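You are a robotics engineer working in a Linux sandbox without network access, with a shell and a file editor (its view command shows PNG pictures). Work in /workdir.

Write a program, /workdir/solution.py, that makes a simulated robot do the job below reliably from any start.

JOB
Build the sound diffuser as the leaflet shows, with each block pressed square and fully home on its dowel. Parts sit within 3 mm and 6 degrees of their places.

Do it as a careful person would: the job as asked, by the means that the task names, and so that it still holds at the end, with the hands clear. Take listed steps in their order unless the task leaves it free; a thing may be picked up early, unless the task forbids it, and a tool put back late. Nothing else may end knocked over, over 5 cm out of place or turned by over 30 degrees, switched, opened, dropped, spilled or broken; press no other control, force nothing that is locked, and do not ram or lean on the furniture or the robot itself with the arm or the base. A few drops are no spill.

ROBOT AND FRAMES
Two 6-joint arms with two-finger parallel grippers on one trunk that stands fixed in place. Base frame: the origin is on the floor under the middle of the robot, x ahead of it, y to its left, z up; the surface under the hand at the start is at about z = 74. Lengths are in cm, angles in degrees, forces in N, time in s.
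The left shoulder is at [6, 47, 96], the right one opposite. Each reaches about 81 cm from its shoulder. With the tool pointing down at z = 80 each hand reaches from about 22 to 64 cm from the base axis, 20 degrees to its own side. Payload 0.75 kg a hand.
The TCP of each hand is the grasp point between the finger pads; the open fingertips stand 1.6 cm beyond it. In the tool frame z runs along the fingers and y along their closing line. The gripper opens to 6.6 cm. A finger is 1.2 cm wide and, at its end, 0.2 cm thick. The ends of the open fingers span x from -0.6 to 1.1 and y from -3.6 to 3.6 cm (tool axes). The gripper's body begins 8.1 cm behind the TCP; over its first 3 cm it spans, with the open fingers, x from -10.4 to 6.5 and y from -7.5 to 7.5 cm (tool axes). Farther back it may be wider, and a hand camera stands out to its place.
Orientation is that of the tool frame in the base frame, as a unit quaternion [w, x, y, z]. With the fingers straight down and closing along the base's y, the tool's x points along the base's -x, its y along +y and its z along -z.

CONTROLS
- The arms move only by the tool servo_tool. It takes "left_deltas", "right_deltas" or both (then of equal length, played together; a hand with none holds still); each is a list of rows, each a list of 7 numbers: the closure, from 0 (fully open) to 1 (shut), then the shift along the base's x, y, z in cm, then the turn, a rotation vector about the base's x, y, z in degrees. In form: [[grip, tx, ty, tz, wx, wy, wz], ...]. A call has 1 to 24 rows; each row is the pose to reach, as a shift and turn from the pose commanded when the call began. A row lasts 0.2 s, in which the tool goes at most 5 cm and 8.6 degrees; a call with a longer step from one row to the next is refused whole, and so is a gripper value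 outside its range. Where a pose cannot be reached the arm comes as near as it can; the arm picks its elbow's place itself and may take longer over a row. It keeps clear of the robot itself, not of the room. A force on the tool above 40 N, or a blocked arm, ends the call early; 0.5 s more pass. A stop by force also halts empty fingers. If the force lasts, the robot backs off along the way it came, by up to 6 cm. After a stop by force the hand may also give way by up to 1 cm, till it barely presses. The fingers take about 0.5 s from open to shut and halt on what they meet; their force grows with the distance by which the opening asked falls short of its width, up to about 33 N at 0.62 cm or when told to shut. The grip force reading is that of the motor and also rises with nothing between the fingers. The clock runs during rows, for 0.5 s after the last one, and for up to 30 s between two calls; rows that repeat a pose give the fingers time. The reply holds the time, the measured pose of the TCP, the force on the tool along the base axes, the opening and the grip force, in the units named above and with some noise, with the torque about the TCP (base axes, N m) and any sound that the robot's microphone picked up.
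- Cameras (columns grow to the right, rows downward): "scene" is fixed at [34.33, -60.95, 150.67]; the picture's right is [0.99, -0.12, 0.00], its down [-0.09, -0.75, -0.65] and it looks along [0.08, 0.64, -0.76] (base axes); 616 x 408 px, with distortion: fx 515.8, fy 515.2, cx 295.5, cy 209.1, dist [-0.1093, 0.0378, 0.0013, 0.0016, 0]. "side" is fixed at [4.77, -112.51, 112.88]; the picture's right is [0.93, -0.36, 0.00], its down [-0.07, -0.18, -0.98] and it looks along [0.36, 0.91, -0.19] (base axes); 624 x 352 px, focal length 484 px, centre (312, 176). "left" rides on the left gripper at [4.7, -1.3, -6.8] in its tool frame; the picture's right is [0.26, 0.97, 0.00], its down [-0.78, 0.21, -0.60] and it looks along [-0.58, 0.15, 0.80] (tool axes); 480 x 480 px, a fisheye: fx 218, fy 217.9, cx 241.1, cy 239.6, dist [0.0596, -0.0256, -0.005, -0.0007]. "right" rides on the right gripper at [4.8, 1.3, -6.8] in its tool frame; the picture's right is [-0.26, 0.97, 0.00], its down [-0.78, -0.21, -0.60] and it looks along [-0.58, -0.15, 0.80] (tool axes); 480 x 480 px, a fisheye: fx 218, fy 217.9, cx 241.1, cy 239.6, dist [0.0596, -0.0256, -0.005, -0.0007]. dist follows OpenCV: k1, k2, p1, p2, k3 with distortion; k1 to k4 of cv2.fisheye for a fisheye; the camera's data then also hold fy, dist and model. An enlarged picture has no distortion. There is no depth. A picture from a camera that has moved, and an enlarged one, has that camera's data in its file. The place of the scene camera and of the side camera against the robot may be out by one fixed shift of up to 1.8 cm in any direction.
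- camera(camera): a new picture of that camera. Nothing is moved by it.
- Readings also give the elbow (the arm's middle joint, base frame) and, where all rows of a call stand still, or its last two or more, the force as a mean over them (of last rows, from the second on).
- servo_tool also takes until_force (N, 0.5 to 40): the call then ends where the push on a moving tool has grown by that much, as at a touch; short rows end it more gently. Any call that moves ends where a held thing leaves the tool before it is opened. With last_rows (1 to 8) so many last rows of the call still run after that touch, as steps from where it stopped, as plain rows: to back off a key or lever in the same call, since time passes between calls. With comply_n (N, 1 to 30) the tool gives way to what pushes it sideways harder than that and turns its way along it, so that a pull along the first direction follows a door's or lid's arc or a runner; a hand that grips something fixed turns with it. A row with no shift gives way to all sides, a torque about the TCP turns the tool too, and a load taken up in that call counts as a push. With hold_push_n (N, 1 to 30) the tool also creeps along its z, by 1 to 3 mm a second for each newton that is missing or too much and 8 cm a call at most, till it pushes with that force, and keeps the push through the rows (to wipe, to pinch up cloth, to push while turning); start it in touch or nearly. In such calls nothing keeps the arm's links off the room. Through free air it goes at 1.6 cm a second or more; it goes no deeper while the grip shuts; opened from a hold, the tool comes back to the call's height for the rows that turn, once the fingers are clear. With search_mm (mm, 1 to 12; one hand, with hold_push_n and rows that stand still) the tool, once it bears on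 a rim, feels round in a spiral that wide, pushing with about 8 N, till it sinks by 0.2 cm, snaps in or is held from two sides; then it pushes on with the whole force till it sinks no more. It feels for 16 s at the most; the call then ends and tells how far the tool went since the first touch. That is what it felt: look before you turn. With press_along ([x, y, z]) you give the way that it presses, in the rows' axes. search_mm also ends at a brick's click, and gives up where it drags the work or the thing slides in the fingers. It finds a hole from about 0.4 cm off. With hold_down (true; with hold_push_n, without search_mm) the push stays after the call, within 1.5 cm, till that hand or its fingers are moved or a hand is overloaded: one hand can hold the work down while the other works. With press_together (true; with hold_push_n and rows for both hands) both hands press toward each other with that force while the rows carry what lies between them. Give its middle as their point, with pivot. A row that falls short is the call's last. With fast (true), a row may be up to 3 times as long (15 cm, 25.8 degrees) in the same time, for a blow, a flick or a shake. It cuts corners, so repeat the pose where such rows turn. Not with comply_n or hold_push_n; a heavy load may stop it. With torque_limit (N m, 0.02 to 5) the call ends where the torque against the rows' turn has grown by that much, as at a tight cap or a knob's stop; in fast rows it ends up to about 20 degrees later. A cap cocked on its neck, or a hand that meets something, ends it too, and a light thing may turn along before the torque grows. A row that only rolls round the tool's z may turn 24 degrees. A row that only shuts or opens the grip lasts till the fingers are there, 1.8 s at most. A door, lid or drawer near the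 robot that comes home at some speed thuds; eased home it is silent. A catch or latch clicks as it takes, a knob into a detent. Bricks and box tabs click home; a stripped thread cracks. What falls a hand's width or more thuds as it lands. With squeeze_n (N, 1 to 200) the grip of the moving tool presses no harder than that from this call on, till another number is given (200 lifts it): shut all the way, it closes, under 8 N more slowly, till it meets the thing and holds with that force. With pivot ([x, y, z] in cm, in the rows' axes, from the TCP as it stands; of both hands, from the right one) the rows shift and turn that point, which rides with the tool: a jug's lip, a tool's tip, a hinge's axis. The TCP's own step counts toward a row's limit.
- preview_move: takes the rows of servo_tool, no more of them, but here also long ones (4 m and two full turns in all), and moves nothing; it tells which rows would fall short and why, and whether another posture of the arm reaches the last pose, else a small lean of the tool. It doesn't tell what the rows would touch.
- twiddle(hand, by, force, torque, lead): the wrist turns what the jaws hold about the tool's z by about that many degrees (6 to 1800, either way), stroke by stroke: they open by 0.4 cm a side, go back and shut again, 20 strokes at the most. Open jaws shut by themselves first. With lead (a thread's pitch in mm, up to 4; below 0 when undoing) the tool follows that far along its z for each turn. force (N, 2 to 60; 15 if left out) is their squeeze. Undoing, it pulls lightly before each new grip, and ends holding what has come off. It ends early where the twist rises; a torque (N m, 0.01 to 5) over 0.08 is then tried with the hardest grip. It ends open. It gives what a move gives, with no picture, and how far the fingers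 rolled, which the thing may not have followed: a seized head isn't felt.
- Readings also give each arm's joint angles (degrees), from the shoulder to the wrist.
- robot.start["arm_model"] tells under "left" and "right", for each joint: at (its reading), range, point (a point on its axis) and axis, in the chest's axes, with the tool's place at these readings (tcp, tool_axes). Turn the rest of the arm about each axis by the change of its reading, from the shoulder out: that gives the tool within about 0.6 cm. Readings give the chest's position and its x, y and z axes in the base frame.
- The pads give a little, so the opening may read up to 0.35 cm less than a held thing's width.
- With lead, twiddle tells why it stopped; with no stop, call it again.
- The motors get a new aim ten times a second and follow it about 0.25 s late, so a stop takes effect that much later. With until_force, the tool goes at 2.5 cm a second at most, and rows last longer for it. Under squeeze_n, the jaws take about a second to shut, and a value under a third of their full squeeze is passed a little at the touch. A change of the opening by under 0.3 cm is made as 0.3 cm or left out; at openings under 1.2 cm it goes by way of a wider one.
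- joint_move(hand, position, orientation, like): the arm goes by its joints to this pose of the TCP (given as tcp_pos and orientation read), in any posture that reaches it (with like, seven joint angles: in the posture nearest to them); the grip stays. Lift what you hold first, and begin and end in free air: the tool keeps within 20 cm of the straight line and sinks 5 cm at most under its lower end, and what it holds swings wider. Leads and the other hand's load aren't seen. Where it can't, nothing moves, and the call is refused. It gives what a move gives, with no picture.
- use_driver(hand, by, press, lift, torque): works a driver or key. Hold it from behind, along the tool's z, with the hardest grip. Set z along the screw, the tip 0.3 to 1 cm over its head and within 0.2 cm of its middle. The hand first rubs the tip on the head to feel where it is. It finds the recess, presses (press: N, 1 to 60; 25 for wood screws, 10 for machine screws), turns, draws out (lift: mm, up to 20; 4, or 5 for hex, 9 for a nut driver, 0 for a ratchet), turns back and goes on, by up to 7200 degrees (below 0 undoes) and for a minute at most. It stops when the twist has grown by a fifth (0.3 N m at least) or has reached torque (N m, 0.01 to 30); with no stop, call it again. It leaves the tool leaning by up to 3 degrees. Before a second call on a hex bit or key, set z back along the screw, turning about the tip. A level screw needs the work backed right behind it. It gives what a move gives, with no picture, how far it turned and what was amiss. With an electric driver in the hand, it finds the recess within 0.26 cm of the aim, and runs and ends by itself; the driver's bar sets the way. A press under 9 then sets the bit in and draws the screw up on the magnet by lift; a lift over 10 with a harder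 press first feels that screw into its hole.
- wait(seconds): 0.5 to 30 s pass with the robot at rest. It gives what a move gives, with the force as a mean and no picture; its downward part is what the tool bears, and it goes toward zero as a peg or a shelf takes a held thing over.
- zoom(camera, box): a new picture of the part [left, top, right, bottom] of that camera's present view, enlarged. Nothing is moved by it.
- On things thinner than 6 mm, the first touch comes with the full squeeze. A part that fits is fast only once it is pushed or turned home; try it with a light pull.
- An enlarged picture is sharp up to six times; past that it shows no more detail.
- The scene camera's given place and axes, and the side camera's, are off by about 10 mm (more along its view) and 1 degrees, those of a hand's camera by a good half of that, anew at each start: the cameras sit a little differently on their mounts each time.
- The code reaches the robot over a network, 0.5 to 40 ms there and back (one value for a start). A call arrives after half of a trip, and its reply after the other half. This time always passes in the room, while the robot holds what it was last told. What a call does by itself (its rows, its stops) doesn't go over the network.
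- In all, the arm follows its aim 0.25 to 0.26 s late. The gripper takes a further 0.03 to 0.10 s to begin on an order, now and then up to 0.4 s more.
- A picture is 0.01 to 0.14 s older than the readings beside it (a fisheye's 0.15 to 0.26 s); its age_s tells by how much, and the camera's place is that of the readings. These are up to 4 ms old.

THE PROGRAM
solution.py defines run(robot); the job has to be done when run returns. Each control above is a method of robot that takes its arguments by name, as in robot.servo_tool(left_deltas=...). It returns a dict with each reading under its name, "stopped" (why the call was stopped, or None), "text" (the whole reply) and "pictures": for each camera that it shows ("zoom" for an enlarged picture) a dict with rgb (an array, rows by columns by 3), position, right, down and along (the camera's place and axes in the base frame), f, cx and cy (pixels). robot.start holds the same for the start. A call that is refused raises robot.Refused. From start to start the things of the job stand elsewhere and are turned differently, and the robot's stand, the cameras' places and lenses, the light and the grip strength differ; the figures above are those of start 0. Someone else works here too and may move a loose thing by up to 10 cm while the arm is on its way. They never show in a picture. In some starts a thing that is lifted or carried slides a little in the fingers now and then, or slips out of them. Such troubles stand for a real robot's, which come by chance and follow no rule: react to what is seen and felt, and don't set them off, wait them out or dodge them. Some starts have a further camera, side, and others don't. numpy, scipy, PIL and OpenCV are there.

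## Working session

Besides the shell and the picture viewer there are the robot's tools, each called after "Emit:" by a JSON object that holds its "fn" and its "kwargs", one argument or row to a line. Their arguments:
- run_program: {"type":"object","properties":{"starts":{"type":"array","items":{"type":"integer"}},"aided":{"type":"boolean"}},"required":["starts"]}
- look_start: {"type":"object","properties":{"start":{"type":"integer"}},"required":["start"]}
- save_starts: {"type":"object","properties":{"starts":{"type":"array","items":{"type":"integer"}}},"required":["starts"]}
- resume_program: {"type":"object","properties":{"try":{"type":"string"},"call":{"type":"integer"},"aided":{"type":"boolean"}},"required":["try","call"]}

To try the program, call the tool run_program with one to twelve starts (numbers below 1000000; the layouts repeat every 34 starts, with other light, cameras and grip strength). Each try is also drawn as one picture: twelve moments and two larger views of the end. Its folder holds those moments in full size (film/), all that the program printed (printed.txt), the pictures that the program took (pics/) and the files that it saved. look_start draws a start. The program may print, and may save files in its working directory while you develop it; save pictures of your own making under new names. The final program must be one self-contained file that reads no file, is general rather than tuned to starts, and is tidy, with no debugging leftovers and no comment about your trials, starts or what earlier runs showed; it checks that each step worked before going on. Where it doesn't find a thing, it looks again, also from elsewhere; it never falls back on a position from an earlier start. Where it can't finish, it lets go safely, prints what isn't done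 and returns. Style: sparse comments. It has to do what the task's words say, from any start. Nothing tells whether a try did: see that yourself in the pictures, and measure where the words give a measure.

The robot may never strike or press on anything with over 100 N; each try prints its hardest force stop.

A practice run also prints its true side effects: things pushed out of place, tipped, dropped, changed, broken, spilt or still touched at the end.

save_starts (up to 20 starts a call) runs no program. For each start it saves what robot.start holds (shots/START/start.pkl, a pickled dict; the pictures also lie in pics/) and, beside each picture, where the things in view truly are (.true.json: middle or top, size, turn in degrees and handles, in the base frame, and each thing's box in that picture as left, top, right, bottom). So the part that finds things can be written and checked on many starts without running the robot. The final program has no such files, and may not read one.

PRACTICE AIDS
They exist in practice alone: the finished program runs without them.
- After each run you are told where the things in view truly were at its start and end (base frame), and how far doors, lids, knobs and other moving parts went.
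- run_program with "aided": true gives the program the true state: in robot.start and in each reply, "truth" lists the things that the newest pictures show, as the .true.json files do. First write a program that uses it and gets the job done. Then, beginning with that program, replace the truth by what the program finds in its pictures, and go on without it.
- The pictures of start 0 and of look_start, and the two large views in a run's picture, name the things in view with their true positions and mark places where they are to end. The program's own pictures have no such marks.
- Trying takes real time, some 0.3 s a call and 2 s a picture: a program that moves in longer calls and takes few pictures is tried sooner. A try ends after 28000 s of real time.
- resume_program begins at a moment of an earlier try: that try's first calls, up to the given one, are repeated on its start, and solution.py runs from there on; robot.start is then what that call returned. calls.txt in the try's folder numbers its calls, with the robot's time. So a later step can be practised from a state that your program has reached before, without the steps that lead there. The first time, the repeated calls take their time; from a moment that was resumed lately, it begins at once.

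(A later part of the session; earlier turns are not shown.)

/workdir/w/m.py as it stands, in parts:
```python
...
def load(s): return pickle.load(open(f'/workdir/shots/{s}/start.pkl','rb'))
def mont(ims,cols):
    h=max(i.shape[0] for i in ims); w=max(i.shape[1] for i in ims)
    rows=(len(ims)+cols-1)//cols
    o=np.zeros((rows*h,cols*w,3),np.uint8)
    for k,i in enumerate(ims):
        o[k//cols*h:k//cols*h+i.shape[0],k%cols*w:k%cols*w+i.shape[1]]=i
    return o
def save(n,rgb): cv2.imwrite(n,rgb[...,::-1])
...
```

Emit:
{"fn": "run_program", "kwargs": {
  "starts": [1,8,10,14,15,24,29,31],
  "aided": true
}}

```text
start 1: the program ran to its end; ended at 76 s after 36 calls; force stops 0; side effects: none; picture: runs/014_start1/film.png
truly, at the start (base frame, cm): diffuser board middle [54.0, -11.5, 75.7], turned -90.0 degrees; cream block middle [39.1, -20.1, 75.5], turned 179.0 degrees; cream block middle [46.2, -27.7, 75.5], turned 31.0 degrees; cream block middle [50.3, 14.4, 75.5], turned -153.0 degrees; cream block middle [64.9, 3.9, 75.5], turned 35.0 degrees; teal block middle [54.2, -35.0, 76.0], turned -148.0 degrees; teal block middle [39.8, -12.7, 76.0], turned -37.0 degrees; teal block middle [35.4, 16.5, 76.0], turned -46.0 degrees; orange block middle [65.4, 16.7, 76.0], turned 76.0 degrees; orange block middle [36.7, -32.0, 76.0], turned -31.0 degrees; orange block middle [39.9, -3.6, 76.0], turned 53.0 degrees; orange block middle [64.6, -25.3, 76.0], turned 144.0 degrees; brown block middle [57.6, -26.1, 76.0], turned -50.0 degrees; brown block middle [38.5, -41.9, 76.0], turned 22.0 degrees; brown block middle [62.5, -33.8, 76.0], turned 50.0 degrees; green plug middle [43.0, 20.5, 74.6], turned -90.0 degrees
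truly, at the end (base frame, cm): diffuser board middle [54.0, -11.5, 75.7], turned -90.0 degrees; cream block middle [39.1, -20.1, 75.5], turned 179.0 degrees; cream block middle [46.2, -27.7, 75.5], turned 31.0 degrees; cream block middle [50.3, 14.4, 75.5], turned -153.0 degrees; cream block middle [64.9, 3.9, 75.5], turned 35.0 degrees; teal block middle [54.2, -35.0, 76.0], turned -148.0 degrees; teal block middle [39.8, -12.7, 76.0], turned -37.0 degrees; teal block middle [35.4, 16.5, 76.0], turned -46.0 degrees; orange block middle [65.4, 16.7, 76.0], turned 76.0 degrees; orange block middle [36.7, -32.0, 76.0], turned -31.0 degrees; orange block middle [39.9, -3.6, 76.0], turned 53.0 degrees; orange block middle [64.6, -25.3, 76.0], turned 144.0 degrees; brown block middle [57.6, -26.1, 76.0], turned -50.0 degrees; brown block middle [38.5, -41.9, 76.0], turned 22.0 degrees; brown block middle [62.5, -33.8, 76.0], turned 50.0 degrees; blue plug middle [43.0, 33.0, 74.6], turned -90.0 degrees

start 8: the program ran to its end; ended at 75 s after 36 calls; force stops 0; side effects: none; picture: runs/014_start8/film.png
truly, at the start (base frame, cm): diffuser board middle [56.4, -0.6, 75.7], turned -84.0 degrees; cream block middle [49.9, -19.3, 75.5], turned 152.0 degrees; cream block middle [42.4, -19.4, 75.5], turned -8.0 degrees; cream block middle [45.2, 14.5, 75.5], turned 14.0 degrees; cream block middle [67.2, 26.1, 75.5], turned -108.0 degrees; teal block middle [35.8, 6.0, 76.0], turned -66.0 degrees; teal block middle [35.0, 23.2, 76.0], turned -79.0 degrees; teal block middle [55.8, 22.0, 76.0], turned -101.0 degrees; orange block middle [66.9, 16.7, 76.0], turned -40.0 degrees; orange block middle [50.2, -32.3, 76.0], turned 64.0 degrees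; orange block middle [46.7, 25.2, 76.0], turned -59.0 degrees; orange block middle [36.5, 31.4, 76.0], turned 34.0 degrees; brown block middle [37.7, -9.2, 76.0], turned 135.0 degrees; brown block middle [65.6, -15.6, 76.0], turned 0.0 degrees; brown block middle [60.8, -24.2, 76.0], turned 87.0 degrees; green plug middle [43.1, 30.5, 74.6], turned -90.0 degrees
truly, at the end (base frame, cm): diffuser board middle [56.4, -0.6, 75.7], turned -84.0 degrees; cream block middle [49.9, -19.3, 75.5], turned 152.0 degrees; cream block middle [42.4, -19.4, 75.5], turned -8.0 degrees; cream block middle [45.2, 14.5, 75.5], turned 14.0 degrees; cream block middle [67.2, 26.1, 75.5], turned -108.0 degrees; teal block middle [35.8, 6.0, 76.0], turned -66.0 degrees; teal block middle [35.0, 23.2, 76.0], turned -79.0 degrees; teal block middle [55.8, 22.0, 76.0], turned -101.0 degrees; orange block middle [66.9, 16.7, 76.0], turned -40.0 degrees; orange block middle [50.2, -32.3, 76.0], turned 64.0 degrees; orange block middle [46.7, 25.2, 76.0], turned -59.0 degrees; orange block middle [36.5, 31.4, 76.0], turned 34.0 degrees; brown block middle [37.7, -9.2, 76.0], turned 135.0 degrees; brown block middle [65.6, -15.6, 76.0], turned 0.0 degrees; brown block middle [60.8, -24.2, 76.0], turned 87.0 degrees; blue plug middle [43.1, 43.0, 74.6], turned -90.0 degrees

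start 10: the program ran to its end; ended at 76 s after 36 calls; force stops 0; side effects: none; picture: runs/014_start10/film.png
truly, at the start (base frame, cm): diffuser board middle [49.0, -6.5, 75.7], turned -90.0 degrees; cream block middle [34.1, -12.2, 75.5], turned 83.0 degrees; cream block middle [38.9, -20.8, 75.5], turned 154.0 degrees; cream block middle [33.8, -0.5, 75.5], turned -90.0 degrees; cream block middle [50.5, 21.6, 75.5], turned -2.0 degrees; teal block middle [40.7, 11.3, 76.0], turned 142.0 degrees; teal block middle [52.0, 10.7, 76.0], turned -66.0 degrees; teal block middle [31.7, 9.9, 76.0], turned 73.0 degrees; orange block middle [59.4, 15.8, 76.0], turned 80.0 degrees; orange block middle [39.3, -31.8, 76.0], turned -121.0 degrees; orange block middle [31.7, 20.8, 76.0], turned 25.0 degrees; orange block middle [60.4, -21.3, 76.0], turned -158.0 degrees; brown block middle [51.9, -31.5, 76.0], turned -140.0 degrees; brown block middle [31.8, -30.7, 76.0], turned 92.0 degrees; brown block middle [51.2, -19.9, 76.0], turned -161.0 degrees; green plug middle [38.1, 25.5, 74.6], turned -90.0 degrees
truly, at the end (base frame, cm): diffuser board middle [49.0, -6.5, 75.7], turned -90.0 degrees; cream block middle [34.1, -12.2, 75.5], turned 83.0 degrees; cream block middle [38.9, -20.8, 75.5], turned 154.0 degrees; cream block middle [33.8, -0.5, 75.5], turned -90.0 degrees; cream block middle [50.5, 21.6, 75.5], turned -2.0 degrees; teal block middle [40.7, 11.3, 76.0], turned 142.0 degrees; teal block middle [52.0, 10.7, 76.0], turned -66.0 degrees; teal block middle [31.7, 9.9, 76.0], turned 73.0 degrees; orange block middle [59.4, 15.8, 76.0], turned 80.0 degrees; orange block middle [39.3, -31.8, 76.0], turned -121.0 degrees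; orange block middle [31.7, 20.8, 76.0], turned 25.0 degrees; orange block middle [60.4, -21.3, 76.0], turned -158.0 degrees; brown block middle [51.9, -31.5, 76.0], turned -140.0 degrees; brown block middle [31.8, -30.7, 76.0], turned 92.0 degrees; brown block middle [51.2, -19.9, 76.0], turned -161.0 degrees; blue plug middle [38.1, 38.0, 74.6], turned -90.0 degrees

start 14: the program ran to its end; ended at 76 s after 36 calls; force stops 0; side effects: none; picture: runs/014_start14/film.png
truly, at the start (base frame, cm): diffuser board middle [56.5, -5.1, 75.7], turned 89.0 degrees; cream block middle [46.3, -21.1, 75.5], turned -5.0 degrees; cream block middle [55.9, -27.8, 75.5], turned -24.0 degrees; cream block middle [58.7, 20.8, 75.5], turned -45.0 degrees; cream block middle [34.6, -7.4, 75.5], turned -23.0 degrees; teal block middle [53.5, -20.4, 76.0], turned -161.0 degrees; teal block middle [37.0, 13.8, 76.0], turned -157.0 degrees; teal block middle [59.3, 9.2, 76.0], turned 138.0 degrees; orange block middle [68.8, 13.9, 76.0], turned 81.0 degrees; orange block middle [37.3, -30.4, 76.0], turned 170.0 degrees; orange block middle [51.6, 11.1, 76.0], turned 21.0 degrees; orange block middle [42.6, -6.6, 76.0], turned 60.0 degrees; brown block middle [36.6, -17.9, 76.0], turned -22.0 degrees; brown block middle [65.3, -20.7, 76.0], turned -4.0 degrees; brown block middle [40.8, -0.1, 76.0], turned -154.0 degrees; green plug middle [43.1, 25.5, 74.6], turned -90.0 degrees
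truly, at the end (base frame, cm): diffuser board middle [56.5, -5.1, 75.7], turned 89.0 degrees; cream block middle [46.3, -21.1, 75.5], turned -5.0 degrees; cream block middle [55.9, -27.8, 75.5], turned -24.0 degrees; cream block middle [58.7, 20.8, 75.5], turned -45.0 degrees; cream block middle [34.6, -7.4, 75.5], turned -23.0 degrees; teal block middle [53.5, -20.4, 76.0], turned -161.0 degrees; teal block middle [37.0, 13.8, 76.0], turned -157.0 degrees; teal block middle [59.3, 9.2, 76.0], turned 138.0 degrees; orange block middle [68.8, 13.9, 76.0], turned 81.0 degrees; orange block middle [37.3, -30.4, 76.0], turned 170.0 degrees; orange block middle [51.6, 11.1, 76.0], turned 21.0 degrees; orange block middle [42.6, -6.6, 76.0], turned 60.0 degrees; brown block middle [36.6, -17.9, 76.0], turned -22.0 degrees; brown block middle [65.3, -20.7, 76.0], turned -4.0 degrees; brown block middle [40.8, -0.1, 76.0], turned -154.0 degrees; blue plug middle [43.1, 38.0, 74.6], turned -90.0 degrees

start 15: the program ran to its end; ended at 75 s after 36 calls; force stops 0; side effects: none; picture: runs/014_start15/film.png
truly, at the start (base frame, cm): diffuser board middle [39.8, 7.2, 75.7], turned 173.0 degrees; cream block middle [31.9, -18.7, 75.5], turned 54.0 degrees; cream block middle [63.0, -2.2, 75.5], turned -19.0 degrees; cream block middle [34.9, 35.6, 75.5], turned 27.0 degrees; cream block middle [42.9, 29.1, 75.5], turned -138.0 degrees; teal block middle [47.6, -8.6, 76.0], turned -90.0 degrees; teal block middle [70.4, 33.9, 76.0], turned 142.0 degrees; teal block middle [56.5, 0.8, 76.0], turned 85.0 degrees; orange block middle [31.9, 27.1, 76.0], turned -172.0 degrees; orange block middle [47.1, -20.5, 76.0], turned 34.0 degrees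; orange block middle [53.7, 26.1, 76.0], turned -109.0 degrees; orange block middle [58.8, 13.2, 76.0], turned -130.0 degrees; brown block middle [37.1, -9.7, 76.0], turned 154.0 degrees; brown block middle [57.7, -19.1, 76.0], turned -57.0 degrees; brown block middle [61.8, -12.3, 76.0], turned 144.0 degrees; green plug middle [38.1, 40.5, 74.6], turned -90.0 degrees
truly, at the end (base frame, cm): diffuser board middle [39.8, 7.2, 75.7], turned 173.0 degrees; cream block middle [31.9, -18.7, 75.5], turned 54.0 degrees; cream block middle [63.0, -2.2, 75.5], turned -19.0 degrees; cream block middle [34.9, 35.6, 75.5], turned 27.0 degrees; cream block middle [42.9, 29.1, 75.5], turned -138.0 degrees; teal block middle [47.6, -8.6, 76.0], turned -90.0 degrees; teal block middle [70.4, 33.9, 76.0], turned 142.0 degrees; teal block middle [56.5, 0.8, 76.0], turned 85.0 degrees; orange block middle [31.9, 27.1, 76.0], turned -172.0 degrees; orange block middle [47.1, -20.5, 76.0], turned 34.0 degrees; orange block middle [53.7, 26.1, 76.0], turned -109.0 degrees; orange block middle [58.8, 13.2, 76.0], turned -130.0 degrees; brown block middle [37.1, -9.7, 76.0], turned 154.0 degrees; brown block middle [57.7, -19.1, 76.0], turned -57.0 degrees; brown block middle [61.8, -12.3, 76.0], turned 144.0 degrees; green plug middle [38.1, 44.5, 74.6], turned -90.0 degrees

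start 24: the program ran to its end; ended at 76 s after 36 calls; force stops 0; side effects: none; picture: runs/014_start24/film.png
truly, at the start (base frame, cm): diffuser board middle [57.1, 5.7, 75.7], turned 122.0 degrees; cream block middle [45.5, -12.6, 75.5], turned 63.0 degrees; cream block middle [56.6, -12.0, 75.5], turned -82.0 degrees; cream block middle [38.5, 7.9, 75.5], turned 13.0 degrees; cream block middle [37.1, 18.8, 75.5], turned -119.0 degrees; teal block middle [34.8, -27.1, 76.0], turned 79.0 degrees; teal block middle [35.4, 28.4, 77.0], turned -85.0 degrees; teal block middle [69.0, 24.0, 76.0], turned 80.0 degrees; orange block middle [48.0, 24.0, 76.0], turned -171.0 degrees; orange block middle [38.8, -20.2, 76.0], turned -62.0 degrees; orange block middle [37.9, 0.3, 76.0], turned -171.0 degrees; orange block middle [63.4, 31.9, 76.0], turned -4.0 degrees; brown block middle [67.2, -17.2, 76.0], turned 17.0 degrees; brown block middle [47.0, -20.9, 76.0], turned 126.0 degrees; brown block middle [35.8, -9.4, 76.0], turned -42.0 degrees; green plug middle [43.1, 35.5, 74.6], turned -90.0 degrees
truly, at the end (base frame, cm): diffuser board middle [57.1, 5.7, 75.7], turned 122.0 degrees; cream block middle [45.5, -12.6, 75.5], turned 63.0 degrees; cream block middle [56.6, -12.0, 75.5], turned -82.0 degrees; cream block middle [38.5, 7.9, 75.5], turned 13.0 degrees; cream block middle [37.1, 18.8, 75.5], turned -119.0 degrees; teal block middle [34.8, -27.1, 76.0], turned 79.0 degrees; teal block middle [35.4, 28.4, 77.0], turned -85.0 degrees; teal block middle [69.0, 24.0, 76.0], turned 80.0 degrees; orange block middle [48.0, 24.0, 76.0], turned -171.0 degrees; orange block middle [38.8, -20.2, 76.0], turned -62.0 degrees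; orange block middle [37.9, 0.3, 76.0], turned -171.0 degrees; orange block middle [63.4, 31.9, 76.0], turned -4.0 degrees; brown block middle [67.2, -17.2, 76.0], turned 17.0 degrees; brown block middle [47.0, -20.9, 76.0], turned 126.0 degrees; brown block middle [35.8, -9.4, 76.0], turned -42.0 degrees; blue plug middle [43.1, 44.0, 74.6], turned -90.0 degrees

start 29: the program ran to its end; ended at 77 s after 36 calls; force stops 0; side effects: none; picture: runs/014_start29/film.png
truly, at the start (base frame, cm): diffuser board middle [49.0, -11.5, 75.7], turned -90.0 degrees; cream block middle [34.5, -33.3, 75.5], turned 19.0 degrees; cream block middle [33.8, -20.7, 75.5], turned -56.0 degrees; cream block middle [55.0, 10.2, 75.5], turned 137.0 degrees; cream block middle [43.5, 13.9, 75.5], turned -69.0 degrees; teal block middle [51.0, -27.8, 76.0], turned 27.0 degrees; teal block middle [62.5, 7.4, 76.0], turned 112.0 degrees; teal block middle [63.2, -2.0, 76.0], turned -47.0 degrees; orange block middle [34.6, -6.3, 76.0], turned -23.0 degrees; orange block middle [62.8, -16.7, 76.0], turned 79.0 degrees; orange block middle [38.8, 5.4, 78.5], turned -124.0 degrees; orange block middle [49.4, 2.7, 76.0], turned 0.0 degrees; brown block middle [42.8, -30.8, 76.0], turned 87.0 degrees; brown block middle [61.0, -33.5, 76.0], turned 57.0 degrees; brown block middle [46.4, -42.0, 76.0], turned 166.0 degrees; green plug middle [38.0, 20.5, 74.6], turned -90.0 degrees
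truly, at the end (base frame, cm): diffuser board middle [49.0, -11.5, 75.7], turned -90.0 degrees; cream block middle [34.5, -33.3, 75.5], turned 19.0 degrees; cream block middle [33.8, -20.7, 75.5], turned -56.0 degrees; cream block middle [55.0, 10.2, 75.5], turned 137.0 degrees; cream block middle [43.5, 13.9, 75.5], turned -69.0 degrees; teal block middle [51.0, -27.8, 76.0], turned 27.0 degrees; teal block middle [62.5, 7.4, 76.0], turned 112.0 degrees; teal block middle [63.2, -2.0, 76.0], turned -47.0 degrees; orange block middle [34.6, -6.3, 76.0], turned -23.0 degrees; orange block middle [62.8, -16.7, 76.0], turned 79.0 degrees; orange block middle [38.8, 5.4, 78.5], turned -124.0 degrees; orange block middle [49.4, 2.7, 76.0], turned 0.0 degrees; brown block middle [42.8, -30.8, 76.0], turned 87.0 degrees; brown block middle [61.0, -33.5, 76.0], turned 57.0 degrees; brown block middle [46.4, -42.0, 76.0], turned 166.0 degrees; blue plug middle [38.0, 33.0, 74.6], turned -90.0 degrees

start 31: the program ran to its end; ended at 77 s after 36 calls; force stops 0; side effects: none; picture: runs/014_start31/film.png
truly, at the start (base frame, cm): diffuser board middle [52.8, -11.3, 75.7], turned -97.0 degrees; cream block middle [32.0, -31.7, 75.5], turned -72.0 degrees; cream block middle [30.4, -24.1, 75.5], turned 34.0 degrees; cream block middle [36.2, -5.6, 75.5], turned -87.0 degrees; cream block middle [64.1, 11.1, 75.5], turned -76.0 degrees; teal block middle [35.0, -15.6, 76.0], turned -12.0 degrees; teal block middle [47.5, 16.1, 76.0], turned 127.0 degrees; teal block middle [42.9, 5.7, 76.0], turned 89.0 degrees; orange block middle [33.0, 6.2, 76.0], turned 150.0 degrees; orange block middle [39.1, -41.2, 76.0], turned 19.0 degrees;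 orange block middle [55.5, 7.9, 76.0], turned -76.0 degrees; orange block middle [49.0, 6.2, 78.5], turned -90.0 degrees; brown block middle [59.2, -36.0, 76.0], turned -169.0 degrees; brown block middle [45.2, -36.7, 80.0], turned -110.0 degrees; brown block middle [49.7, -26.7, 76.0], turned 175.0 degrees; green plug middle [38.1, 20.5, 74.6], turned -90.0 degrees
truly, at the end (base frame, cm): diffuser board middle [52.8, -11.3, 75.7], turned -97.0 degrees; cream block middle [32.0, -31.7, 75.5], turned -72.0 degrees; cream block middle [30.4, -24.1, 75.5], turned 34.0 degrees; cream block middle [36.2, -5.6, 75.5], turned -87.0 degrees; cream block middle [64.1, 11.1, 75.5], turned -76.0 degrees; teal block middle [35.0, -15.6, 76.0], turned -12.0 degrees; teal block middle [47.5, 16.1, 76.0], turned 127.0 degrees; teal block middle [42.9, 5.7, 76.0], turned 89.0 degrees; orange block middle [33.0, 6.2, 76.0], turned 150.0 degrees; orange block middle [39.1, -41.2, 76.0], turned 19.0 degrees; orange block middle [55.5, 7.9, 76.0], turned -76.0 degrees; orange block middle [49.0, 6.2, 78.5], turned -90.0 degrees; brown block middle [59.2, -36.0, 76.0], turned -169.0 degrees; brown block middle [45.2, -36.7, 80.0], turned -110.0 degrees; brown block middle [49.7, -26.7, 76.0], turned 175.0 degrees; blue plug middle [38.1, 33.0, 74.6], turned -90.0 degrees
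```

```bash
cd /workdir/w; python -c "
from m import *
D=pickle.load(open('../runs/014_start1/log.pkl','rb'))
save('a.png',mont([cv2.resize(e['pic']['rgb'],None,fx=.75,fy=.75,interpolation=cv2.INTER_AREA)[:360,:360] for e in D['log']],5))"; cat ../runs/014_start*/out.txt; cat ends.py | head -40
```

```text
from trk import *
out={}
for s in (0,6,9,16):
    R=pickle.load(open(f'trk{s}.pkl','rb')); things=from_truth(truth(s))
    for r in R:
        v=mkview(r['e']); v.pose=r['pose']; boxes=[b for t in things for b in t.boxes()]; eye=v.pose[:3,3]
        for b in things[1:]:
            if s==0 and b.pose[0,3]>62: continue
            for end in (-1,1):
                g=np.stack(np.meshgrid(np.linspace(-2,2,33),np.linspace(-2,2,33),end*b.length/2,indexing='ij'),-1)[:,:,0]
                pts=apply(b.pose,g); d=eye-pts[16,16]; c=unit(d)@b.pose[:3,2]*end; u=v.project(pts)
                if c<.15 or not v.is_clear(u[6:-6,6:-6]).all() or hidden(pts[8:-8:4,8:-8:4].reshape(-1,3),eye,boxes).any(): continue
                out.setdefault((b.kind,end),[]).append((c*218/norm(d),c,v.pick(v.rgb,u),s))
pickle.dump(out,open('ends.pkl','wb'))
rows=[]
for k in ('teal','orange','brown'):
    for end in (-1,1):
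        L=sorted(out[k,end],key=lambda x:x[0]); idx=np.linspace(0,len(L)-1,22).astype(int); print(k,end,np.round([L[i][0] for i in idx[::3]],1))
        rows+=[cv2.resize(np.clip(L[i][2]*110/L[i][2].mean(),0,255).astype(np.uint8),None,fx=2,fy=2) for i in idx]
save('a.png',mont(rows,22))
```

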